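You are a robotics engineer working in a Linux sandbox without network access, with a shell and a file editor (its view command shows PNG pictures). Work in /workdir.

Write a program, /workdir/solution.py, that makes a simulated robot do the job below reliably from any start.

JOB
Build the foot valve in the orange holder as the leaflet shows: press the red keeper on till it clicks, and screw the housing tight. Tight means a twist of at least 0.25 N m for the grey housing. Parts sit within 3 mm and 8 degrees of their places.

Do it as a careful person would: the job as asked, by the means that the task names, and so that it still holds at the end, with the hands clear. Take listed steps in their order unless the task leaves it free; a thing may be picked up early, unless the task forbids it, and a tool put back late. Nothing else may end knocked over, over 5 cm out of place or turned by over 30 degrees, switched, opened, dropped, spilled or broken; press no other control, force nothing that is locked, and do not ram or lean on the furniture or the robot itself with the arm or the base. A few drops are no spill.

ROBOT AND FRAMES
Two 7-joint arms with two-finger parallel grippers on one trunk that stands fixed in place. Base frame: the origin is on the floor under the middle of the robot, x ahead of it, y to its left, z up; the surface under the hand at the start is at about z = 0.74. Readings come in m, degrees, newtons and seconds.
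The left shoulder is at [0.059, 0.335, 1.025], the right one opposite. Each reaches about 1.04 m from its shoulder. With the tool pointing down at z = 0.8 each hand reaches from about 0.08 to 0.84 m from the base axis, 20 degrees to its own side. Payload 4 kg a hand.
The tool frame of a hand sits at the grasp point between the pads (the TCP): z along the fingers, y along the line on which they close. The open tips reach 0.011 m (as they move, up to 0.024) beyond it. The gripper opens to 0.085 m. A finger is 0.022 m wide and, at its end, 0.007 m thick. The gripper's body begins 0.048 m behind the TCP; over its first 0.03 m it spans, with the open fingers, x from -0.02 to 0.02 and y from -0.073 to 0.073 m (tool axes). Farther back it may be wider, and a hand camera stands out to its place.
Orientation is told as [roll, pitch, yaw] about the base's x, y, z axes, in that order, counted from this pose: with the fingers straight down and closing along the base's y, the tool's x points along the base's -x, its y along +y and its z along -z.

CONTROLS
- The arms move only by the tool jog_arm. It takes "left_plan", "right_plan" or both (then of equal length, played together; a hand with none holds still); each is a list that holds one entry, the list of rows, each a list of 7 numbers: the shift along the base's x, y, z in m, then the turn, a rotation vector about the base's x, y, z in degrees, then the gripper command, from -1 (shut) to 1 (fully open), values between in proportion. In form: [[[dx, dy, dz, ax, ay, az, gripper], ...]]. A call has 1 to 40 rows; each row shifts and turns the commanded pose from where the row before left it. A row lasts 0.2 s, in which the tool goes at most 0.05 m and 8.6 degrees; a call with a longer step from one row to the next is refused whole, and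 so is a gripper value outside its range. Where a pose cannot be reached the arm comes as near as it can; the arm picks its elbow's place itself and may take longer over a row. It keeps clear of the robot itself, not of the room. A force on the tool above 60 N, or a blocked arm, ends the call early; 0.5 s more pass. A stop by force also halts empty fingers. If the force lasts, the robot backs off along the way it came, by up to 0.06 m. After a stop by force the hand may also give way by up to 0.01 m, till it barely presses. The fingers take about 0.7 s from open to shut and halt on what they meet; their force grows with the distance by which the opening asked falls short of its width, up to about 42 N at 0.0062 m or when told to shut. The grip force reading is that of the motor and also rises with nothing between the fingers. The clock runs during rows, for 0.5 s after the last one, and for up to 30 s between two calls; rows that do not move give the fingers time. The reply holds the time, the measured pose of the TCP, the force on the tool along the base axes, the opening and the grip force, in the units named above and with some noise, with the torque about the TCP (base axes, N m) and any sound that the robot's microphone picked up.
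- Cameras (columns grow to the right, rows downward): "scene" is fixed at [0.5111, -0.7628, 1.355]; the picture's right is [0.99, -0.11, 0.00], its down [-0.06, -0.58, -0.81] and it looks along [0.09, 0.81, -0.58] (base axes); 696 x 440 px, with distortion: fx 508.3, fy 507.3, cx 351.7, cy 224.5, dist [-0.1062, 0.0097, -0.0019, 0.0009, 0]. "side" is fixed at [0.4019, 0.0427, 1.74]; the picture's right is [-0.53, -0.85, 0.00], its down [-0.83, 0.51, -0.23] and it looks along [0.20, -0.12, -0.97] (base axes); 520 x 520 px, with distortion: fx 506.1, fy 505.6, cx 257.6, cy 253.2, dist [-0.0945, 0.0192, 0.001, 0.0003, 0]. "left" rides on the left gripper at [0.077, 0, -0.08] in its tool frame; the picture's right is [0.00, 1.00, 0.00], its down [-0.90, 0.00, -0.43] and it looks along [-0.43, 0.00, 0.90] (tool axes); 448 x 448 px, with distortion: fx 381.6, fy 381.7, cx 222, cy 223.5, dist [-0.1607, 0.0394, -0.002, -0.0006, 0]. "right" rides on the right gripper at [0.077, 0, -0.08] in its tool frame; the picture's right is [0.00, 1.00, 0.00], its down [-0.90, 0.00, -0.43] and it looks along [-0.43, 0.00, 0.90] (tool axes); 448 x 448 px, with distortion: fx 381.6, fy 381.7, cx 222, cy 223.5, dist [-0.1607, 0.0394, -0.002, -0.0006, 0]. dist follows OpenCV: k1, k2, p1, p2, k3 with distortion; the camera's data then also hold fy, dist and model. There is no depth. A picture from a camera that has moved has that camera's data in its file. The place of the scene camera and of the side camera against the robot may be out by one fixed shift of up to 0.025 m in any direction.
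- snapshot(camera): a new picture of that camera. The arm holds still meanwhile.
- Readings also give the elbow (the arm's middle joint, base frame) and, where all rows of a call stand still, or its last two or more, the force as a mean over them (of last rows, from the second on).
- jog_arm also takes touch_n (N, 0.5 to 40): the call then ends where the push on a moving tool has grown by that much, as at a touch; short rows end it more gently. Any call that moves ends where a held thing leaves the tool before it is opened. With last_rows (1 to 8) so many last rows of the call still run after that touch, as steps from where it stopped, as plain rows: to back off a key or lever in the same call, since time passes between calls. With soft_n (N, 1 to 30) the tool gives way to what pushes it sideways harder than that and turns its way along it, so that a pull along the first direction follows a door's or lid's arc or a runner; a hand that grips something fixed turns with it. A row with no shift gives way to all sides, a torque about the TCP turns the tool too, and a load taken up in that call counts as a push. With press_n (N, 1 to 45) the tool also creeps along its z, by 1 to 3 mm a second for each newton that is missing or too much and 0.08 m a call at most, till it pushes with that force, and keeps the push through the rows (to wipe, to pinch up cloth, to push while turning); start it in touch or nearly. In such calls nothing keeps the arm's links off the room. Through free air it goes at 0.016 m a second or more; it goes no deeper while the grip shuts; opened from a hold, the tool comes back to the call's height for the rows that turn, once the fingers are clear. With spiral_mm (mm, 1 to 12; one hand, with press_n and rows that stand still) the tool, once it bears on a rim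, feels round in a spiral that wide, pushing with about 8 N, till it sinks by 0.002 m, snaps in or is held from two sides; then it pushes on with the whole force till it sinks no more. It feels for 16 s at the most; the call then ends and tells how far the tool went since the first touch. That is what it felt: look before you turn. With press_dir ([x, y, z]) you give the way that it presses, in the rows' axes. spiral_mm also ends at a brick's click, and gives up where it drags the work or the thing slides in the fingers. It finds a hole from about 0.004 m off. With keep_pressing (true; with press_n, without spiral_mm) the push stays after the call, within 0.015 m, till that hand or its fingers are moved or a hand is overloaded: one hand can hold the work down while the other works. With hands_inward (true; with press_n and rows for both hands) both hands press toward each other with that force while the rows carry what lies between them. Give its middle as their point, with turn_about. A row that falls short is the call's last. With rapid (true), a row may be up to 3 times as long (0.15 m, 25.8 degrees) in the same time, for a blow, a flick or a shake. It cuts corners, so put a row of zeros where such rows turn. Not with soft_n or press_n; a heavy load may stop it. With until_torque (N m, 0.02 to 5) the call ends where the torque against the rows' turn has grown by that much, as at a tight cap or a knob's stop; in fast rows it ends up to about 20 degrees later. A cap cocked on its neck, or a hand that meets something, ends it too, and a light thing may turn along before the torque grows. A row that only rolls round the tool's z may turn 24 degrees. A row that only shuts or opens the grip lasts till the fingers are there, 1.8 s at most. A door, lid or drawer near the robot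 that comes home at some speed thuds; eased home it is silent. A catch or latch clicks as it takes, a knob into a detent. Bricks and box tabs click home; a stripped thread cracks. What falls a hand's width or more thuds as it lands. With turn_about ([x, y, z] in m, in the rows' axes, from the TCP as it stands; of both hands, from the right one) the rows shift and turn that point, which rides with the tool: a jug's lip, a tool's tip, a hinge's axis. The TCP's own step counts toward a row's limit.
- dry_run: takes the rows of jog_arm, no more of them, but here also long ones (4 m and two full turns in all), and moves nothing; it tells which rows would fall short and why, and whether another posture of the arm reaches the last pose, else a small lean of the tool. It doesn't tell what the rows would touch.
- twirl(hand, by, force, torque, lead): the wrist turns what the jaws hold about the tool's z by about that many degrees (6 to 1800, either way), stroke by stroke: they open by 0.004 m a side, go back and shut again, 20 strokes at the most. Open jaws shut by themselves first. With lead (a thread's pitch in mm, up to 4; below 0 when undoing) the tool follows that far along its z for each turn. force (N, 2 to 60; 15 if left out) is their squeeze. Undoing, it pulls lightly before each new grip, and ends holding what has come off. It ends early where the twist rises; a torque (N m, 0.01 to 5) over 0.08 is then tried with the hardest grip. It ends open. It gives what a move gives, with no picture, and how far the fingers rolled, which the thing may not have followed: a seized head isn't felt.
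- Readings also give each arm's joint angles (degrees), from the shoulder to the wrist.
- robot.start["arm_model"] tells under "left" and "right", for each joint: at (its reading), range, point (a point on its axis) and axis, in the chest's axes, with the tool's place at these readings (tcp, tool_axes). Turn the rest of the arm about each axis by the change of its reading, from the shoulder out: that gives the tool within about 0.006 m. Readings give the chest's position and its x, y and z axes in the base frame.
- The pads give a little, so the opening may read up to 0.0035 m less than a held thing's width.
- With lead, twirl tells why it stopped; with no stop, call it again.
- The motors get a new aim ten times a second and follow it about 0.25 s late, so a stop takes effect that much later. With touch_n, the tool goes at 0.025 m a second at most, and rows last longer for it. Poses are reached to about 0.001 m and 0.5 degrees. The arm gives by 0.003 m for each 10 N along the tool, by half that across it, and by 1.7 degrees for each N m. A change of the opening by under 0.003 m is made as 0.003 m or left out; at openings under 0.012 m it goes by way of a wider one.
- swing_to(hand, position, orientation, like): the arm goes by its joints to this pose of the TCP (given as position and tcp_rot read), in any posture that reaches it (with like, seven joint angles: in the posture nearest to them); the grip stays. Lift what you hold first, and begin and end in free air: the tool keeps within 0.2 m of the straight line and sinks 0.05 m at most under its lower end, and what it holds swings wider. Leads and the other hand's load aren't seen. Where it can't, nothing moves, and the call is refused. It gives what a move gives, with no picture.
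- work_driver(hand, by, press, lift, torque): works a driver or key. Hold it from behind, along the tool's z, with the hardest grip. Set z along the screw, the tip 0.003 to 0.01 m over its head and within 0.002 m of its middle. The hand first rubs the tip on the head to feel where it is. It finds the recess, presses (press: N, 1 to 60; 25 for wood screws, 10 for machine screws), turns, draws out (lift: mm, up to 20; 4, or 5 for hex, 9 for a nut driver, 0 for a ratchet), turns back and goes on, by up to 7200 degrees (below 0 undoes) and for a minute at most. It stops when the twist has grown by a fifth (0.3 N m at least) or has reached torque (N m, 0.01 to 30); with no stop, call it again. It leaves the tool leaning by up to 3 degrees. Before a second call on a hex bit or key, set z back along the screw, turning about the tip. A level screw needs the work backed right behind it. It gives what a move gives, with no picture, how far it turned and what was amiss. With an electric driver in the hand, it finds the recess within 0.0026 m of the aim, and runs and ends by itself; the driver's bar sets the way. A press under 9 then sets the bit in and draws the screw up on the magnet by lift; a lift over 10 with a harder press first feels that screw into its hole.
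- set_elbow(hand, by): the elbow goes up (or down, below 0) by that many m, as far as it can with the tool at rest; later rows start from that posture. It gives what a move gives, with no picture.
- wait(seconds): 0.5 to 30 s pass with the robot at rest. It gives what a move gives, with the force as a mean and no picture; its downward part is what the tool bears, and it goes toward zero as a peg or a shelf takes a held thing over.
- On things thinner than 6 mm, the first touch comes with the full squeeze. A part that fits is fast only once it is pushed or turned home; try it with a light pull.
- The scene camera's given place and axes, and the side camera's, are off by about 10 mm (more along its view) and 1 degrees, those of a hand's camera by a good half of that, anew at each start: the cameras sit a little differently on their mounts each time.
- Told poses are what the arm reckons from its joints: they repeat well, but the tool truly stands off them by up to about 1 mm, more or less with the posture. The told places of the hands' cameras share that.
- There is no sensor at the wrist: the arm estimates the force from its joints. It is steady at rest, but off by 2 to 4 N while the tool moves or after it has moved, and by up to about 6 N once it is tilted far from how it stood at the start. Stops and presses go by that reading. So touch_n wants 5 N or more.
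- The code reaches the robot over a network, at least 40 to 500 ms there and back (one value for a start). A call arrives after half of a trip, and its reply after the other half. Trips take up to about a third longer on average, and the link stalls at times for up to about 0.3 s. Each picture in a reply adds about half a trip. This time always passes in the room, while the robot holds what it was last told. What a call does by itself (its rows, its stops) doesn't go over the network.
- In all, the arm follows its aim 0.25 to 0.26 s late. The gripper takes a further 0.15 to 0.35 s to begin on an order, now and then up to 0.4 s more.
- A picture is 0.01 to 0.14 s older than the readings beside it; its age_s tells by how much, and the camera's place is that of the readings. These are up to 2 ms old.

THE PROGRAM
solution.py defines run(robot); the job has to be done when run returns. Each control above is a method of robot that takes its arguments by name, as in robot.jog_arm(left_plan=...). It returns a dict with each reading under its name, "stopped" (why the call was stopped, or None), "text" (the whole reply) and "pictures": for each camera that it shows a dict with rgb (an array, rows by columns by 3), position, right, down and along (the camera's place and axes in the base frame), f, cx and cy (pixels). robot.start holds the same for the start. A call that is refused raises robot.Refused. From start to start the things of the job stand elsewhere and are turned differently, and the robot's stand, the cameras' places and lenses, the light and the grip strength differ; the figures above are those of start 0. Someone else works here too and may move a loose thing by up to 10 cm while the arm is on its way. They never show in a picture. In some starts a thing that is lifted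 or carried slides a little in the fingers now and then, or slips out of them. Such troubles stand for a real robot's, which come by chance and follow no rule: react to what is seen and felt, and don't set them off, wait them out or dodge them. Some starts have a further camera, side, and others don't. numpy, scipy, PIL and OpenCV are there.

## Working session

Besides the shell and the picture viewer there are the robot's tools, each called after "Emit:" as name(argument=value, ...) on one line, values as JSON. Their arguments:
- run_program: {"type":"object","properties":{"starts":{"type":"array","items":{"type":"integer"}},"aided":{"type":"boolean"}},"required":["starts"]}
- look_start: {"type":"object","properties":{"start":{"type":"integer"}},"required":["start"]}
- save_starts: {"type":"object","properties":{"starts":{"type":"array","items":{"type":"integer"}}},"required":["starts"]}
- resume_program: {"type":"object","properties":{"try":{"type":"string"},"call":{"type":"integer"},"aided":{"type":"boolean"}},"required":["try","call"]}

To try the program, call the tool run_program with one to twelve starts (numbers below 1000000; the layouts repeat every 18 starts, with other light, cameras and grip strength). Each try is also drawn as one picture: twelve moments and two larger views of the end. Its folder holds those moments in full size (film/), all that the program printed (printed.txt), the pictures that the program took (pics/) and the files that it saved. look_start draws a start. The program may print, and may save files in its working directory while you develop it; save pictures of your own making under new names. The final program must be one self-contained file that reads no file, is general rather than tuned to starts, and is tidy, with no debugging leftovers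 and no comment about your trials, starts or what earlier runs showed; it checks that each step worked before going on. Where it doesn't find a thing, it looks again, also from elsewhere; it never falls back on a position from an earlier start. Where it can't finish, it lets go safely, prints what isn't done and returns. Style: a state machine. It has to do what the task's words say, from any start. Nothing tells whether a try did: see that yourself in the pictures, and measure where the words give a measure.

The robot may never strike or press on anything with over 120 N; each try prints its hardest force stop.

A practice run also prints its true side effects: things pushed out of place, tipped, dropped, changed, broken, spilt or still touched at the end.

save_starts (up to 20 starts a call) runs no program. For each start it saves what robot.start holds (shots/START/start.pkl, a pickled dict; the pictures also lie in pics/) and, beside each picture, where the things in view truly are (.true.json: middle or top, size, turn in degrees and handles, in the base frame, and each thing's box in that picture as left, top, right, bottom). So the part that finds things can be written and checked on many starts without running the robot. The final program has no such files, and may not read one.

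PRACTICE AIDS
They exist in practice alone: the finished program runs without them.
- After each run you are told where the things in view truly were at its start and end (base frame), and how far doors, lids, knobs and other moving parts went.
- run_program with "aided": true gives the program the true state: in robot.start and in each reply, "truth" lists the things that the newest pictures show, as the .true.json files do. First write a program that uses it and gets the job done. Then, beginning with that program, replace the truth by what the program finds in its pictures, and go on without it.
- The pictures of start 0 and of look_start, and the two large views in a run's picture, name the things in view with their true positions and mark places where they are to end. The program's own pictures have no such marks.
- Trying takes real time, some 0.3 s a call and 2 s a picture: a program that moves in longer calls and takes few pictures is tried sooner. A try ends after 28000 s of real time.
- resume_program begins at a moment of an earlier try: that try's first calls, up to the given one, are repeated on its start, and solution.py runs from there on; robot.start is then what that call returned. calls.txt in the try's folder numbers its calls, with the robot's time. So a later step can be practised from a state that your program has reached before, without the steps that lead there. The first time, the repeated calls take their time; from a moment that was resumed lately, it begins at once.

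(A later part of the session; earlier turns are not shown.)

Emit:
run_program(starts=[430,431,432,433,434,435,436,437,438,439], aided=true)

```text
start 430: the program ran to its end; ended at 930 s after 453 calls; force stops 0; side effects: none; picture: runs/054_start430/film.png
truly, at the start (base frame, m): blue strainer middle [0.484, 0.056, 0.769], turned 69.0 degrees; stemmed seat middle [0.398, -0.154, 0.764], turned -42.0 degrees; rubber disc middle [0.615, 0.187, 0.761], turned -86.0 degrees; brass flange middle [0.668, -0.105, 0.764], turned -90.0 degrees; steel spring middle [0.73, -0.174, 0.747], turned 52.0 degrees; black o-ring middle [0.61, 0.261, 0.761], turned -86.0 degrees; red keeper middle [0.669, -0.215, 0.764], turned -90.0 degrees; grey housing middle [0.49, -0.055, 0.766], turned 77.0 degrees; short bobbin strip middle [0.613, 0.224, 0.751], turned -86.0 degrees; long bobbin strip middle [0.668, -0.16, 0.751], turned -90.0 degrees; foot valve leaflet middle [0.876, 0.068, 0.873], turned -81.0 degrees
truly, at the end (base frame, m): blue strainer middle [0.618, 0.0, 0.779], turned 88.0 degrees; stemmed seat middle [0.618, 0.0, 0.826], turned -38.0 degrees; rubber disc middle [0.618, 0.0, 0.816], turned -55.0 degrees; brass flange middle [0.618, 0.0, 0.824], turned -90.0 degrees; steel spring middle [0.618, -0.001, 0.836], turned 50.0 degrees; black o-ring middle [0.618, 0.001, 0.798], turned -87.0 degrees; red keeper middle [0.618, 0.0, 0.85], turned -86.0 degrees; grey housing middle [0.618, 0.0, 0.842], turned -156.0 degrees; short bobbin strip middle [0.613, 0.224, 0.751], turned -86.0 degrees
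The foot valve is built: the keeper has clicked and the housing is tig

start 431: the program ran to its end; ended at 912 s after 466 calls; force stops 0; side effects: none; picture: runs/054_start431/film.png
truly, at the start (base frame, m): blue strainer middle [0.459, 0.117, 0.769], turned -23.0 degrees; stemmed seat middle [0.725, 0.0, 0.764], turned 36.0 degrees; rubber disc middle [0.61, 0.228, 0.761], turned -98.0 degrees; brass flange middle [0.65, -0.037, 0.764], turned -95.0 degrees; steel spring middle [0.741, 0.084, 0.747], turned 83.0 degrees; black o-ring middle [0.621, 0.302, 0.761], turned -98.0 degrees; red keeper middle [0.641, -0.147, 0.764], turned -95.0 degrees; grey housing middle [0.468, -0.04, 0.766], turned 29.0 degrees; short bobbin strip middle [0.616, 0.265, 0.751], turned -98.0 degrees; long bobbin strip middle [0.645, -0.092, 0.751], turned -95.0 degrees
truly, at the end (base frame, m): blue strainer middle [0.618, 0.1, 0.779], turned -32.0 degrees; stemmed seat middle [0.618, 0.1, 0.826], turned 28.0 degrees; rubber disc middle [0.617, 0.1, 0.816], turned -105.0 degrees; brass flange middle [0.617, 0.1, 0.824], turned -100.0 degrees; steel spring middle [0.617, 0.1, 0.836], turned 77.0 degrees; black o-ring middle [0.618, 0.1, 0.798], turned -106.0 degrees; red keeper middle [0.618, 0.1, 0.85], turned -84.0 degrees; grey housing middle [0.618, 0.1, 0.842], turned 58.0 degrees; short bobbin strip middle [0.616, 0.265, 0.751], turned -98.0 degrees
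The foot valve is built: the keeper has clicked and the housing is tig

start 432: the program ran to its end; ended at 1346 s after 852 calls; force stops 0; side effects: none; picture: runs/054_start432/film.png
truly, at the start (base frame, m): blue strainer middle [0.503, -0.02, 0.769], turned 80.0 degrees; stemmed seat middle [0.798, -0.114, 0.764], turned 73.0 degrees; rubber disc middle [0.592, 0.197, 0.761], turned -88.0 degrees; brass flange middle [0.718, 0.003, 0.764], turned -89.0 degrees; steel spring middle [0.613, -0.216, 0.747], turned -152.0 degrees; black o-ring middle [0.59, 0.271, 0.761], turned -88.0 degrees; red keeper middle [0.719, -0.107, 0.764], turned -89.0 degrees; grey housing middle [0.758, -0.338, 0.766], turned 47.0 degrees; short bobbin strip middle [0.591, 0.234, 0.751], turned -88.0 degrees; long bobbin strip middle [0.719, -0.052, 0.751], turned -89.0 degrees
truly, at the end (base frame, m): blue strainer middle [0.618, 0.051, 0.779], turned 90.0 degrees; stemmed seat middle [0.617, 0.051, 0.826], turned 73.0 degrees; rubber disc middle [0.617, 0.051, 0.816], turned -108.0 degrees; brass flange middle [0.672, 0.041, 0.746], turned 153.0 degrees; steel spring middle [0.613, -0.216, 0.747], turned -152.0 degrees; black o-ring middle [0.59, 0.271, 0.761], turned -88.0 degrees; red keeper middle [0.719, -0.107, 0.764], turned -89.0 degrees; grey housing middle [0.758, -0.338, 0.766], turned 47.0 degrees; short bobbin strip middle [0.591, 0.234, 0.751], turned -88.0 degrees
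Not done: flange, spring, keeper, o-ring, housing

start 433: the program ran to its end; ended at 1102 s after 602 calls; force stops 0; side effects: none; picture: runs/054_start433/film.png
truly, at the start (base frame, m): blue strainer middle [0.39, -0.079, 0.769], turned 180.0 degrees; stemmed seat middle [0.686, -0.154, 0.764], turned -43.0 degrees; rubber disc middle [0.549, 0.13, 0.761], turned -76.0 degrees; brass flange middle [0.608, -0.124, 0.764], turned -106.0 degrees; steel spring middle [0.457, -0.271, 0.747], turned 78.0 degrees; black o-ring middle [0.532, 0.203, 0.761], turned -76.0 degrees; red keeper middle [0.578, -0.23, 0.764], turned -106.0 degrees; grey housing middle [0.41, -0.375, 0.766], turned -41.0 degrees; short bobbin strip middle [0.541, 0.166, 0.751], turned -76.0 degrees; long bobbin strip middle [0.593, -0.177, 0.751], turned -106.0 degrees
truly, at the end (base frame, m): blue strainer middle [0.518, -0.05, 0.779], turned 151.0 degrees; stemmed seat middle [0.518, -0.05, 0.826], turned -39.0 degrees; rubber disc middle [0.519, -0.05, 0.816], turned -77.0 degrees; brass flange middle [0.518, -0.05, 0.824], turned -106.0 degrees; steel spring middle [0.519, -0.05, 0.836], turned 173.0 degrees; black o-ring middle [0.518, -0.05, 0.798], turned -83.0 degrees; red keeper middle [0.518, -0.05, 0.85], turned -34.0 degrees; grey housing middle [0.518, -0.05, 0.842], turned 51.0 degrees; short bobbin strip middle [0.54, 0.165, 0.751], turned -76.0 degrees
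The foot valve is built: the keeper has clicked and the housing is tig

start 434: the program ran to its end; ended at 1103 s after 639 calls; force stops 0; side effects: none; picture: runs/054_start434/film.png
truly, at the start (base frame, m): blue strainer middle [0.667, 0.15, 0.769], turned 146.0 degrees; stemmed seat middle [0.346, -0.003, 0.764], turned -121.0 degrees; rubber disc middle [0.493, 0.186, 0.761], turned -108.0 degrees; brass flange middle [0.635, -0.049, 0.764], turned -64.0 degrees; steel spring middle [0.545, -0.06, 0.747], turned -175.0 degrees; black o-ring middle [0.517, 0.258, 0.761], turned -108.0 degrees; red keeper middle [0.683, -0.148, 0.764], turned -64.0 degrees; grey housing middle [0.492, -0.211, 0.766], turned 118.0 degrees; short bobbin strip middle [0.505, 0.222, 0.751], turned -108.0 degrees; long bobbin strip middle [0.659, -0.099, 0.751], turned -64.0 degrees; foot valve leaflet middle [0.871, 0.011, 0.873], turned -100.0 degrees
truly, at the end (base frame, m): blue strainer middle [0.518, 0.05, 0.779], turned 149.0 degrees; stemmed seat middle [0.518, 0.051, 0.826], turned -122.0 degrees; rubber disc middle [0.519, 0.051, 0.816], turned -133.0 degrees; brass flange middle [0.518, 0.051, 0.824], turned -64.0 degrees; steel spring middle [0.518, 0.051, 0.836], turned 177.0 degrees; black o-ring middle [0.518, 0.051, 0.798], turned -106.0 degrees; red keeper middle [0.518, 0.051, 0.85], turned -64.0 degrees; grey housing middle [0.518, 0.05, 0.842], turned -33.0 degrees; short bobbin strip middle [0.505, 0.222, 0.751], turned -108.0 degrees
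The foot valve is built: the keeper has clicked and the housing is tig

start 435: the program ran to its end; ended at 1022 s after 514 calls; force stops 0; side effects: none; picture: runs/054_start435/film.png
truly, at the start (base frame, m): blue strainer middle [0.586, 0.196, 0.769], turned -28.0 degrees; stemmed seat middle [0.503, -0.214, 0.764], turned 127.0 degrees; rubber disc middle [0.694, 0.212, 0.761], turned -93.0 degrees; brass flange middle [0.65, -0.085, 0.764], turned -127.0 degrees; steel spring middle [0.615, -0.278, 0.747], turned 53.0 degrees; black o-ring middle [0.698, 0.287, 0.761], turned -93.0 degrees; red keeper middle [0.584, -0.173, 0.764], turned -127.0 degrees; grey housing middle [0.442, -0.075, 0.766], turned -173.0 degrees; short bobbin strip middle [0.696, 0.25, 0.751], turned -93.0 degrees; long bobbin strip middle [0.617, -0.129, 0.751], turned -127.0 degrees
truly, at the end (base frame, m): blue strainer middle [0.568, 0.05, 0.779], turned -29.0 degrees; stemmed seat middle [0.569, 0.05, 0.826], turned 120.0 degrees; rubber disc middle [0.569, 0.05, 0.816], turned -96.0 degrees; brass flange middle [0.569, 0.05, 0.824], turned -128.0 degrees; steel spring middle [0.569, 0.049, 0.836], turned 61.0 degrees; black o-ring middle [0.567, 0.05, 0.798], turned -87.0 degrees; red keeper middle [0.569, 0.05, 0.85], turned -133.0 degrees; grey housing middle [0.568, 0.05, 0.842], turned 117.0 degrees
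The foot valve is built: the keeper has clicked and the housing is tig

start 436: the program ran to its end; ended at 927 s after 486 calls; force stops 0; side effects: none; picture: runs/054_start436/film.png
truly, at the start (base frame, m): blue strainer middle [0.732, -0.026, 0.769], turned -24.0 degrees; stemmed seat middle [0.573, -0.444, 0.764], turned -112.0 degrees; rubber disc middle [0.646, 0.075, 0.761], turned -80.0 degrees; brass flange middle [0.673, -0.202, 0.764], turned -96.0 degrees; steel spring middle [0.568, 0.091, 0.747], turned 66.0 degrees; black o-ring middle [0.633, 0.149, 0.761], turned -80.0 degrees; red keeper middle [0.662, -0.312, 0.764], turned -96.0 degrees; grey housing middle [0.398, -0.164, 0.766], turned 64.0 degrees; short bobbin strip middle [0.64, 0.112, 0.751], turned -80.0 degrees; long bobbin strip middle [0.667, -0.257, 0.751], turned -96.0 degrees
truly, at the end (base frame, m): blue strainer middle [0.618, -0.05, 0.779], turned -30.0 degrees; rubber disc middle [0.617, -0.049, 0.816], turned 27.0 degrees; brass flange middle [0.617, -0.05, 0.824], turned -106.0 degrees; steel spring middle [0.617, -0.05, 0.836], turned 53.0 degrees; black o-ring middle [0.618, -0.05, 0.798], turned -112.0 degrees; red keeper middle [0.618, -0.049, 0.85], turned -109.0 degrees; grey housing middle [0.618, -0.05, 0.842], turned -73.0 degrees
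The foot valve is built: the keeper has clicked and the housing is tig

start 437: the program ran to its end; ended at 971 s after 477 calls; force stops 0; side effects: none; picture: runs/054_start437/film.png
truly, at the start (base frame, m): blue strainer middle [0.684, 0.029, 0.769], turned 108.0 degrees; stemmed seat middle [0.57, -0.15, 0.764], turned -118.0 degrees; rubber disc middle [0.634, 0.168, 0.761], turned -126.0 degrees; brass flange middle [0.646, -0.056, 0.764], turned -71.0 degrees; steel spring middle [0.697, -0.126, 0.755], turned 106.0 degrees; black o-ring middle [0.678, 0.228, 0.761], turned -126.0 degrees; red keeper middle [0.682, -0.159, 0.764], turned -71.0 degrees; grey housing middle [0.43, -0.033, 0.766], turned -151.0 degrees; short bobbin strip middle [0.656, 0.198, 0.751], turned -126.0 degrees; long bobbin strip middle [0.664, -0.107, 0.751], turned -71.0 degrees; foot valve leaflet middle [0.907, 0.096, 0.873], turned -88.0 degrees
truly, at the end (base frame, m): blue strainer middle [0.568, 0.05, 0.779], turned 150.0 degrees; stemmed seat middle [0.568, 0.05, 0.826], turned -116.0 degrees; rubber disc middle [0.569, 0.05, 0.816], turned -121.0 degrees; brass flange middle [0.569, 0.05, 0.824], turned -61.0 degrees; steel spring middle [0.568, 0.051, 0.836], turned 117.0 degrees; black o-ring middle [0.568, 0.049, 0.798], turned -121.0 degrees; red keeper middle [0.568, 0.05, 0.85], turned -64.0 degrees; grey housing middle [0.568, 0.05, 0.842], turned 57.0 degrees
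The foot valve is built: the keeper has clicked and the housing is tig

start 438: the program ran to its end; ended at 890 s after 431 calls; force stops 0; side effects: none; picture: runs/054_start438/film.png
truly, at the start (base frame, m): blue strainer middle [0.58, -0.014, 0.769], turned 107.0 degrees; stemmed seat middle [0.683, -0.259, 0.764], turned 1.0 degrees; rubber disc middle [0.721, 0.243, 0.761], turned -103.0 degrees; brass flange middle [0.708, -0.059, 0.764], turned -103.0 degrees; steel spring middle [0.837, 0.119, 0.747], turned 81.0 degrees; black o-ring middle [0.738, 0.316, 0.761], turned -103.0 degrees; red keeper middle [0.684, -0.166, 0.764], turned -103.0 degrees; grey housing middle [0.849, -0.009, 0.766], turned -89.0 degrees; long bobbin strip middle [0.696, -0.112, 0.751], turned -103.0 degrees; short bobbin strip middle [0.73, 0.279, 0.751], turned -103.0 degrees
truly, at the end (base frame, m): blue strainer middle [0.668, 0.05, 0.779], turned 90.0 degrees; stemmed seat middle [0.668, 0.05, 0.826], turned 1.0 degrees; rubber disc middle [0.668, 0.051, 0.816], turned -13.0 degrees; brass flange middle [0.668, 0.05, 0.824], turned -73.0 degrees; steel spring middle [0.668, 0.049, 0.836], turned 74.0 degrees; black o-ring middle [0.667, 0.05, 0.798], turned -101.0 degrees; red keeper middle [0.668, 0.05, 0.85], turned -72.0 degrees; grey housing middle [0.668, 0.05, 0.842], turned 108.0 degrees
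The foot valve is built: the keeper has clicked and the housing is tig

start 439: the program ran to its end; ended at 1612 s after 758 calls; force stops 0; side effects: none; picture: runs/054_start439/film.png
truly, at the start (base frame, m): blue strainer middle [0.595, 0.093, 0.769], turned 93.0 degrees; stemmed seat middle [0.635, -0.422, 0.764], turned 99.0 degrees; rubber disc middle [0.579, 0.186, 0.761], turned -113.0 degrees; brass flange middle [0.595, -0.139, 0.764], turned -68.0 degrees; steel spring middle [0.539, -0.324, 0.747], turned -146.0 degrees; black o-ring middle [0.608, 0.255, 0.761], turned -113.0 degrees; red keeper middle [0.636, -0.241, 0.764], turned -68.0 degrees; grey housing middle [0.479, -0.171, 0.766], turned -71.0 degrees; long bobbin strip middle [0.615, -0.19, 0.751], turned -68.0 degrees; short bobbin strip middle [0.594, 0.22, 0.751], turned -113.0 degrees; wood stain tin middle [0.928, -0.52, 0.799], turned -90.0 degrees
truly, at the end (base frame, m): blue strainer middle [0.518, 0.0, 0.779], turned 88.0 degrees; stemmed seat middle [0.518, 0.0, 0.826], turned 88.0 degrees; rubber disc middle [0.518, 0.0, 0.816], turned -117.0 degrees; brass flange middle [0.518, 0.0, 0.824], turned -72.0 degrees; steel spring middle [0.519, -0.002, 0.836], turned -167.0 degrees; black o-ring middle [0.518, 0.0, 0.798], turned -127.0 degrees; red keeper middle [0.518, 0.0, 0.85], turned -77.0 degrees; grey housing middle [0.518, 0.0, 0.842], turned -108.0 degrees; short bobbin strip middle [0.6, 0.216, 0.751], turned -114.0 degrees
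The foot valve is built: the keeper has clicked and the housing is tig
```

```bash
cd /workdir; ls; ls dev; cat dev/cfg.py; wc -l dev/p*.py; python dev/sum.py '054*432*' | head -200
```

```text
dev
pics
runs
shots
solution.py
start0
base.py
calib.pkl
cfg.py
chain.py
data.py
e1.py
e2.py
e3.py
e4.py
e5.py
e6.py
e7.py
e8.py
e9.py
exp_arm.py
g1.py
geo0.py
geo1.py
geo2.py
geo3.py
geo4.py
geo5.py
geofit.py
holders.json
holders.py
hooks.py
intact.py
intact2.py
known.pkl
layouts.py
lib.py
logs.py
mc.py
mk.sh
mont.py
old1
p0_head.py
p1_shapes.py
p2_vision.py
p3_fit.py
p4_hand.py
p5_plan.py
p6_job.py
reghand.py
regress.py
regsv.py
ringplan.py
showlog.py
solution_dev_031.py
solution_dev_034.py
solution_final_a.py
solution_final_b.py
sub.py
sum.py
svset.py
DROPS0={p.name:.4 for p in PARTS}; SEED=5
   88 dev/p0_head.py
  163 dev/p1_shapes.py
   96 dev/p2_vision.py
  376 dev/p3_fit.py
  218 dev/p4_hand.py
  341 dev/p5_plan.py
  499 dev/p6_job.py
 1781 total
054_start432 t 1322 | stra: SV CAL TS L P (l40.6 0/0 φ0) <is not where was> L P (l40.6 0/0 φ0) I FD <slipped from fingers> v <is not fast in its place> L none none <is not where seemed to be> L SV TS L [e1 t82/82] P (l51 -26/14 φ55) I SD L P (l40.6 0/0 φ0) I v | disc: L P (l32 0/0 φ0) I FD <slipped from fingers> v <is not fast in its place> L P (l32 5/0 φ5) I v | flan: L P (r13.8 -10/0 φ10) I FD <slipped from fingers> v <is not fast in its place> L [e1 t169/169] [e1 t168/169] P <there is no way to take it> L [e1 t168/169] P <there is no way to take it> L [e5 t0/169] P <there is no way to take it> L [e1 t168/169] P <there is no way to take it> L SV TS L none none <is not where seemed to be> L SV TS <is not found> v <is not fast in its place> L [e1 t172/169] [e1 t180/169] P <th
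```

```bash
cd /workdir; cat dev/p0_head.py dev/p5_plan.py
```

```text
"""Build the foot valve in the orange holder, in the order of the leaflet."""
import copy
import functools
import itertools
import math
from enum import Enum, auto
from typing import NamedTuple

import cv2
import numpy as np
from scipy.spatial.transform import Rotation

MM = 0.001
TABLE = 0.74
X, Y, UP = np.eye(3)
POINTING_DOWN = np.diag([-1.0, 1.0, -1.0])


# ---------------------------------------------------------------- geometry

def unit(v):
    return v / np.maximum(np.linalg.norm(v, axis=-1, keepdims=True), 1e-12)


def turn(axis, degrees=1.0):
    """The rotation matrix for the rotation vector axis * degrees."""
    return cv2.Rodrigues(np.asarray(axis, float) * math.radians(degrees))[0]


def rotvec(matrix):
    return Rotation.from_matrix(matrix).as_rotvec(degrees=True)


def cross(a, b):
    return np.array([a[1] * b[2] - a[2] * b[1], a[2] * b[0] - a[0] * b[2], a[0] * b[1] - a[1] * b[0]])


def angle(a, b):
    return math.degrees(math.atan2(math.hypot(*cross(a, b)), a @ b))


def heading(v):
    return math.degrees(math.atan2(v[1], v[0]))


def wrap(degrees, period=360):
    return (degrees + period / 2) % period - period / 2


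def align(a, b):
    """The smallest rotation that takes the direction a to the direction b."""
    axis = cross(a, b)
    return turn(unit(axis) if np.linalg.norm(axis) > 1e-9 else X, angle(a, b))


class Pose:
    """A place p and axes R. Poses compose with @ and map points when called."""

    def __init__(self, p, R=np.eye(3)):
        self.p, self.R = np.array(p, float), R

    def __call__(self, points):
        return points @ self.R.T + self.p

    def __matmul__(self, other):
        return Pose(self(other.p), self.R @ other.R)

    @property
    def axis(self):
        return self.R[:, 2]

    def inverse(self):
        return Pose(-self.R.T @ self.p, self.R.T)

    def moved(self, shift, spin=(0, 0, 0)):
        return Pose(self.p + shift, turn(spin) @ self.R)


def tool_pose(position, yaw=0.0, lean=0.0, bank=0.0):
    """A tool that leans its fingers away from its camera's side; without bank it closes level."""
    return Pose(position, turn(UP, yaw) @ turn(X, bank) @ turn(Y, -lean) @ POINTING_DOWN)


def fingertip(opening):
    """How far the tips reach beyond the TCP: the fingers swing on links as they close."""
    return math.sqrt(0.0575 ** 2 - (opening / 2 - 0.0055) ** 2) - 0.033


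# ---------------------------------------------------------------- the bench

LIKELY, SURE = 0.55, 0.7          # ratings from which a part is taken to be where it is sought
LAST_RESORT = 40
OFFSETS = (0, -4.5, 4.5, -7.5, 7.5)   # mm from the middle of the pads at which a part may be held


def lattice(size, step):
    """Points all over a level rectangle that is centred on the origin."""
    lines = [np.linspace(-side / 2, side / 2, math.ceil(side / step) + 1) for side in size]
    return np.array(list(itertools.product(*lines, [0.0])))


def on_bobbin(part, pose):
    return abs(pose.p[2] - BOBBIN_TOP) < 1.5 * MM and pose.axis[2] > 0.99 and any(part in pair for pair in STRIPS)


class Bench:
    """What is known to stand on the table."""

    def __init__(self):
        self.leaflet = None
        self.built, self.loose, self.strips, self.bobbins = {}, {}, {}, {}
        self.refuted = []

    def cover(self, but=None):
        return [(part, pose) for part, pose in {**self.built, **self.loose}.items() if part is not but]

    def slabs(self):
        """The holder's plate and the bobbin strips: the middle of each one's top, and its size."""
        plate = [(self.built[HOLDER], PLATE)] if self.built else []
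        return plate + [(pose, STRIPS[pair]) for pair, pose in self.strips.items()]

    def ground(self, place):
        return max([TABLE] + [pose.p[2] for pose, size in self.slabs()
                              if (np.abs(pose.inverse()(place)[:2]) < size / 2).all()])

    def note(self, part, pose):
        """Remember where a loose part is; one on a bobbin also tells where its strip is."""
        former, self.loose[part] = self.loose.get(part), pose
        if not on_bobbin(part, pose):
            return
        pair = next(pair for pair in STRIPS if part in pair)
        self.bobbins[part] = pose.p
        ends = [self.loose[other].p for other in pair if other in self.loose and on_bobbin(other, self.loose[other])]
        if len(ends) == 2 and abs(np.linalg.norm(ends[1] - ends[0]) - STRIPS[pair][0] + 0.065) < 0.02:
            self.strips[pair] = Pose([*np.mean(ends, 0)[:2], STRIP_TOP], turn(UP, heading(ends[1] - ends[0])))
        elif pair in self.strips and former and on_bobbin(part, former):
            self.strips[pair] = self.strips[pair].moved(pose.p - former.p)
            self.bobbins.update({other: self.bobbins[other] + pose.p - former.p for other in pair if other is not part})

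    def refute(self, part):
        """Forget where a loose part is, and pass that place over in the next search."""
        self.refuted.append((part, part.shape.middle(self.loose.pop(part))))

    def before_leaflet(self, points):
        """How far the points stay in front of the leaflet."""
        if not self.leaflet:
            return 1.0
        x, y, z = self.leaflet.inverse()(points.reshape(-1, 3)).T
        ahead = z * math.sin(LEAFLET_LEAN) - x * math.cos(LEAFLET_LEAN)
        return np.maximum(ahead, np.abs(y) - LEAFLET_WIDTH / 2 - 0.05).min()

    def allows(self, part, place):
        """Whether it is worth looking for the part at the place."""
        place = np.array([*place[:2], TABLE])
        if part in (SPRING, SEAT) and np.linalg.norm(
                np.abs(self.built[HOLDER].inverse()(place)[:2]) - SCREWS) < 8 * MM:
            return False
        return (0.2 < place[0] < 0.95 and abs(place[1]) < 0.66 and self.before_leaflet(place) > 5 * MM
                and all(other is not part or np.linalg.norm((at - place)[:2]) > 0.012 for other, at in self.refuted))

    def doubt(self, part, pose):
        """What tells against a resting pose: it is inside another part, tipped, in the air or far from the last."""
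        middle, level = part.shape.middle(pose), part.shape.lowest(pose)
        nearest = min([1.0] + [np.hypot(*(at(other.shape.skin) - middle)[:, :2].T).min()
                               for other, at in self.cover(part)])
        if nearest < 0.4 * part.shape.radius or not self.allows(part, middle):
            return math.inf
        afloat = not on_bobbin(part, pose) and abs(level - self.ground(middle)) > MM
        moved = np.linalg.norm(part.shape.middle(self.loose.get(part, pose)) - middle)
        return 0.04 * (pose.axis[2] < 0.9) + 0.1 * afloat + 0.15 * ramp(moved, 0.01, 0.05)

    def find(self, part, views, astray=False, least=LIKELY):
        """The pose of the part that the views bear out best, or None. One that is astray may lean on something."""
        levels = [PLATE_TOP] if part is HOLDER else [TABLE, STRIP_TOP, BOBBIN_TOP, PLATE_TOP]
        shape, cover, guesses = part.shape, self.cover(part), []
        for view in views:
            for pose in sightings(view, part, levels[::2], lambda place: self.allows(part, place), cover):
                sight = shape.middle(pose) - view.camera.p
                guesses += [pose.moved(sight * (level - shape.lowest(pose)) / sight[2]) for level in levels]
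        guesses.sort(key=lambda pose: self.doubt(part, pose) - rating(part, pose, views, cover, 1.5 * MM))
        guesses = distinct(part, guesses)
        found = [confirm(part, pose, views, cover) for pose in guesses[:8]]
        found = [(score - self.doubt(part, pose) - 0.4 * clutter(part, shape.middle(pose), views, cover), pose)
                 for score, pose in found]
        if astray:
            leaning = guesses[:2] + distinct(part, perches(part, views, cover))[:5]
            leaning.append(self.place_of(part, part.fit.home))
            leaning = [unconfined(part, pose, views, cover) for pose in leaning]
            found += [(score - 0.3, pose) for score, pose in leaning if self.possible(part, pose)]
        return best_of([(least, None)] + found)[1]

    def find_all(self, parts, views):
        """Note the parts that the views show. Those that are plain to see come first: they rule out look-alikes."""
        missing = sorted(parts, key=lambda part: list(COLOURS).index(part.colour))
        for least in (SURE + 0.1, LIKELY):
            for part in list(missing):
                if pose := self.find(part, views, least=least):
                    self.note(part, pose)
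                    missing.remove(part)

    def possible(self, part, pose):
        """Whether the pose is in the area of work, and neither inside the table nor inside another part."""
        skin = pose(part.shape.skin)
        return (part.shape.lowest(pose) > TABLE - 3 * MM and self.allows(part, part.shape.middle(pose))
                and all(other.shape.contains(at.inverse()(skin)).mean() < 0.25 for other, at in self.cover(part)))

    def place_of(self, part, height):
        """The upright pose on the axis of what takes the part, so many mm over the holder's floor."""
        base, holder = self.built[part.fit.base], self.built[HOLDER]
        rise = holder.p[2] + height * MM - base.p[2]
        return Pose(base(UP * rise), turn(UP, heading(base.R[:, 0])))

    def presume_built(self, part):
        self.built[part] = self.place_of(part, part.fit.home)

    def on_valve(self, place, within=8 * MM):
        return np.linalg.norm((place - self.built[HOLDER].p)[:2]) < within

    def sidestep(self, points):
        """The level shift that takes the points of a part beside the valve out from under the strainer's collar."""
        offsets = (points - self.built[HOLDER].p) * [1, 1, 0]
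        middle, radius = offsets.mean(0), STRAINER.shape.radius
        if STRAINER not in self.built or np.linalg.norm(middle) < radius:
            return np.zeros(3)
        return unit(middle) * max(0, radius + 8 * MM - (offsets @ unit(middle)).min())

    def intact(self, view, cover):
        """False where the view should show the keeper on top of the valve, and doesn't."""
        trace = KEEPER in self.built and Trace(view, KEEPER, self.built[KEEPER], self.cover(KEEPER) + cover)
        return not trace or trace.seen < 0.5 or trace.search(3 * MM, UP)[0] > LIKELY

    def obstacles(self, but):
        """Points on everything but the valve, one loose part and the bobbin under that."""
        points = [pose(part.shape.skin) for part, pose in self.cover(but) if part is HOLDER or part in self.loose]
        points += [pose(lattice(size, 5 * MM)) for pose, size in self.slabs()]
        for part, place in self.bobbins.items():
            if part is not but or not on_bobbin(part, self.loose.get(part, Pose(np.zeros(3)))):
                top = lattice([0.05, 0.05], 2.5 * MM)
                points.append(place + top[np.linalg.norm(top, axis=1) < part.shape.radius - 2 * MM])
        if (FLANGE, KEEPER) in self.strips:
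            points.append(self.strips[FLANGE, KEEPER](lattice([0.01, 0.01], 2.5 * MM) + 14 * MM * UP))
        return np.vstack(points)

    def aloft(self, pose, load, low=False):
        """The pose, raised and drawn back till the load (points in tool axes) is clear of everything.

        A low pose only clears what is near it, so that a part which slips out has not far to fall.
        """
        points = pose(load)
        floor = np.full(len(points), TABLE + (0.04 if low else 0.08))
        for part, at in self.cover():
            near = np.hypot(*(points - part.shape.middle(at))[:, :2].T) < (part.shape.bulk + 0.035 if low else math.inf)
            floor[near] = np.maximum(floor[near], at(part.shape.skin)[:, 2].max() + 0.02)
        pose = pose.moved(UP * max(0, (floor - points[:, 2]).max()))
        return pose.moved(-X * 1.3 * max(0, 0.015 - self.before_leaflet(pose(load))))


# ---------------------------------------------------------------- planning

class Grasp(NamedTuple):
    """A hand's hold on a part: hold is the part's pose in tool axes, opening is for letting go."""
    hand: Hand
    part: Part
    grip: Grip
    hold: Pose
    opening: float

    @property
    def lean(self):
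        return angle(self.hold.axis, -UP)

    @property
    def boxes(self):
        return hand_boxes(self.grip.width * MM, self.opening)

    def tool(self, pose):
        return pose @ self.hold.inverse()


def proper_ways(part, rest):
    """(cost, grip, fingertips' pose at the spot, how far they can go past it) for the part's own grips."""
    if rest.axis[2] < 0.99:
        rest = rest @ Pose(np.zeros(3), turn(UP, heading(-rest.R[2])))
    for (rank, grip), lean, offset in itertools.product(enumerate(part.grips), range(-180, 180, 5), OFFSETS):
        tips = tool_pose(np.array([0, grip.aside, grip.height]) * MM, 0, lean) @ Pose(X * offset * MM)
        x, y, z = tips.inverse()(part.shape.middles).T / MM
        proud = (np.abs(x) < 11.5) & (np.abs(y) > grip.width / 2 + 0.8) & (np.abs(y) < grip.width / 2 + 20)
        depth = z[proud].min(initial=grip.depth + 0.6) - 0.6
        for spin in range(0, 360, 15) if depth > 1.5 else ():
            way = rest @ Pose(np.zeros(3), turn(UP, spin)) @ tips
            yield 0.5 * rank + abs(offset) / 8, grip, way, depth
            if grip.aside and abs(way.R[2, 1]) > 0.05:
                level = Pose(way.p, align(way.R[:, 1], way.R[:, 1] * [1, 1, 0]) @ way.R)
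                yield 2 + abs(offset) / 8 + 5 * abs(way.R[2, 1]), grip, level, depth


def makeshift_ways(part, rest):
    """The same for taking the part anyhow, from above, only to put it somewhere else."""
    middle, skin = part.shape.middle(rest), rest(part.shape.skin)
    for yaw, lean, offset in itertools.product(range(0, 360, 15), (0, -15, 15, -30, 30), (*OFFSETS, -12, 12)):
        tips = tool_pose(middle, yaw, lean) @ Pose(X * offset * MM)
        x, y, z = tips.inverse()(skin).T
        between = y[(np.abs(x) < 11 * MM) & (z < 7 * MM)]
        if np.ptp(between) < 0.07:
            grip = Grip(round(np.ptp(between) / MM), part.shape.height / 2 / MM, lean=-1)
            yield 2 + abs(offset) / 8, grip, tips @ Pose(Y * (between.max() + between.min()) / 2), 7


class Planner:
    """Chooses how to take a part and how to put it in its place, or else down in a handier pose."""

    def __init__(self, bench, hands, part):
        self.bench, self.hands, self.part = bench, hands, part
        self.around = bench.obstacles(part)
        points = np.vstack([self.around] + [at(other.shape.skin) for other, at in bench.built.items()])
        shadows = np.vstack([points[k::3] - UP * 0.012 * (k + 1) for k in range(3)])
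        self.obstacles = np.vstack([points, shadows[shadows[:, 2] > TABLE]])

    def crowding(self, grasp, tool, ground, obstacles):
        """A cost for the hand coming near to anything but the ground under its fingertips."""
        boxes = grasp.boxes
        reach = tool(corners(boxes))
        lowest = reach[..., 2].min(1)
        near = obstacles[(obstacles[:, 2] > max(ground + MM, lowest.min() - 0.012))
                         & (np.abs(obstacles - tool.p).max(1) < 0.2)]
        fingers, body = np.split(gaps(boxes, tool.inverse()(near)), [2])
        gap = min(fingers.min(), body.min() - 4 * MM, lowest[2] - ground - 2 * MM, lowest[3:].min() - ground - 12 * MM,
                  self.bench.before_leaflet(reach) - 8 * MM, gaps(boxes[3:], grasp.hold(self.part.shape.skin)).min())
        return max(0, 8 - gap / MM) / 5 if gap > MM and lowest.min() > ground - MM else math.inf

    def best(self, grasp, options, obstacles):
        """Of the options (cost, tool pose), the one that costs least with the hand's trouble added."""
        best = math.inf, None
        for cost, tool in sorted(options, key=lambda item: item[0]):
            cost += grasp.hand.effort(tool) + grasp.hand.reluctance(tool) if cost < best[0] else 0
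            cost += self.crowding(grasp, tool, TABLE, obstacles) if cost < best[0] else 0
            best = min(best, (cost, tool), key=lambda item: item[0])
        return best

    def fitting(self, grasp):
        """The best tool pose that engages the held part in its place."""
        if grasp.lean > grasp.grip.lean + 3 or grasp.grip.lean < 0:
            return math.inf, None
        place = self.bench.place_of(self.part, self.part.fit.engaged)
        spins = range(0, 360, 60 if self.part.keyed else 15)
        return self.best(grasp, [(0, grasp.tool(place.moved(0, UP * spin))) for spin in spins], self.around)

    def free_spots(self):
        """Clear places within easy reach of a hand that also reaches the holder. The ring needs its bobbin."""
        if self.part is O_RING and O_RING in self.bench.bobbins:
            return [(0, self.bench.bobbins[O_RING] + 4 * MM * UP)]
        entry = self.bench.place_of(self.part, self.part.fit.entry + 0.9 * self.part.shape.height / MM)
        fitters = [hand for hand in self.hands if hand.effort(tool_pose(entry.p, 180)) < math.inf] or self.hands
        spots = []
        for spot in lattice([0.24, 0.8], 0.04) + [0.53, 0, TABLE]:
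            room = np.hypot(*(self.obstacles - spot)[:, :2].T).min() - self.part.shape.bulk
            if room > 0.02 and any(hand.strain(tool_pose(spot + 0.1 * UP, 180)) < 0.85 for hand in fitters):
                spots.append((20 * max(0, 0.06 - room) + np.linalg.norm(spot - entry.p), spot))
        return sorted(spots, key=lambda item: item[0])[:42:6]

    def ledges(self, grasp):
        """(cost, tool pose) that lay an upended flange's hub on an edge of the plate, off which it topples upright."""
        for lean, side, along in itertools.product(range(-50, 40, 5), range(4), (0, -0.02, 0.02)):
            tool = tool_pose(np.zeros(3), 0, lean)
            held = tool @ grasp.hold
            if 60 < angle(held.axis, UP) < 108:
                hub = Pose(held(4.6 * MM * UP), turn(UP, heading(held.axis)))
                edge = Pose(np.zeros(3), turn(UP, 90 * side)) @ Pose([-PLATE[side % 2] / 2, along, 8 * MM])
                yield 5, self.bench.built[HOLDER] @ edge @ hub.inverse() @ tool

    def setting_down(self, grasp):
        """The best tool pose from which the part, let go, will stand, or else lie with its top toward the robot."""
        shape, options = self.part.shape, list(self.ledges(grasp)) if self.part is FLANGE else []
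        bank = 90 - angle(grasp.hold.axis, Y) if grasp.grip.aside else 0
        for lean, (tilt, leeway) in itertools.product(range(-60, 61, 5), self.part.rests):
            tool = tool_pose(np.zeros(3), 0, lean, bank)
            held = tool @ grasp.hold
            off = abs(angle(held.axis, UP) - tilt)
            lowest = tool(corners(grasp.boxes))[..., 2].min(1) - np.array([0.5, 0.5, 4, 14, 14, 14, 14]) * MM
            fall = max(0, shape.lowest(held) - lowest.min())
            tumbles = off > leeway or fall > (3 * MM if shape.height > 0.05 else 12 * MM)
            if tumbles and lean:
                continue
            lay = Pose([*-shape.middle(held)[:2], fall - shape.lowest(held)]) @ tool
            cost = fall / MM / 5 + (LAST_RESORT if tumbles else 2 * bool(tilt) + tilt / 10 + off / leeway)
            for yaw, (more, spot) in itertools.product(range(0, 360, 30), self.free_spots):
                if not tilt % 180 or abs(wrap(heading(held.axis) + yaw)) >= 89:
                    options.append((cost + more, Pose(spot, turn(UP, yaw)) @ lay))
        return self.best(grasp, options, self.obstacles)

    def grasps(self, ways, rest):
        """(cost, grasp, ground that the fingers stay over) for the ways to take the part that are within reach."""
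        levels = {self.bench.ground(point) for point in rest(self.part.shape.skin[::20])}
        lowest = min(*levels, self.part.shape.lowest(rest))
        grounds = [lowest] + [level for level in levels if level > lowest + 3 * MM]
        for (cost, grip, tips, depth), margin, ground in itertools.product(ways, (9 * MM, 4.5 * MM), grounds):
            if tips.axis[2] > -0.7:
                continue
            opening = grip.width * MM + 2 * margin
            height = tips.p[2] - ground - np.abs(tips.R[2, :2]) @ [11 * MM, opening / 2 + 8 * MM]
            depth = min(depth, (height - (-0.3 if grip.aside else 0.7) * MM) / -tips.axis[2] / MM)
            tool = tips.moved(tips.axis * (depth * MM - fingertip(grip.width * MM)))
            overhang = math.hypot(*(tips.p - self.part.shape.middle(rest))[:2])
            cost += (grip.depth - depth) / 5 + abs(tool.R[2, 1]) * 3 + (9 - margin / MM) / 10 + overhang / 0.015
            cost += 10 * (grip.light and not on_bobbin(self.part, rest))
            for hand in self.hands if depth > (1 if grip.light else max(1, grip.depth - 6)) else ():
                yield (cost + hand.effort(tool) + hand.reluctance(tool),
                       Grasp(hand, self.part, grip, tool.inverse() @ rest, opening), ground)

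    def pick(self):
        """The best way to take the part, with what follows from it in mind; or None."""
        part, rest = self.part, self.bench.loose[self.part]
        onward, best = {}, (math.inf, None)
        for ways in (proper_ways, makeshift_ways):
            for cost, grasp, ground in sorted(self.grasps(ways(part, rest), rest), key=lambda item: item[0]):
                kind = grasp.hand, grasp.grip, *np.round(grasp.hold.axis, 1)
                if cost + onward.get(kind, 0) < best[0]:
                    cost += self.crowding(grasp, grasp.tool(rest), ground, self.obstacles)
                if cost < best[0] and kind not in onward:
                    onward[kind] = self.fitting(grasp)[0]
                    if onward[kind] == math.inf and best[0] > cost + 5:
                        onward[kind] = 5 + self.setting_down(grasp)[0]
                best = min(best, (cost + onward.get(kind, 0), grasp), key=lambda item: item[0])
            if part is O_RING or (best[0] < LAST_RESORT and sum(len(hand.failed) for hand in self.hands) < 3):
                break
        return best[1]
```

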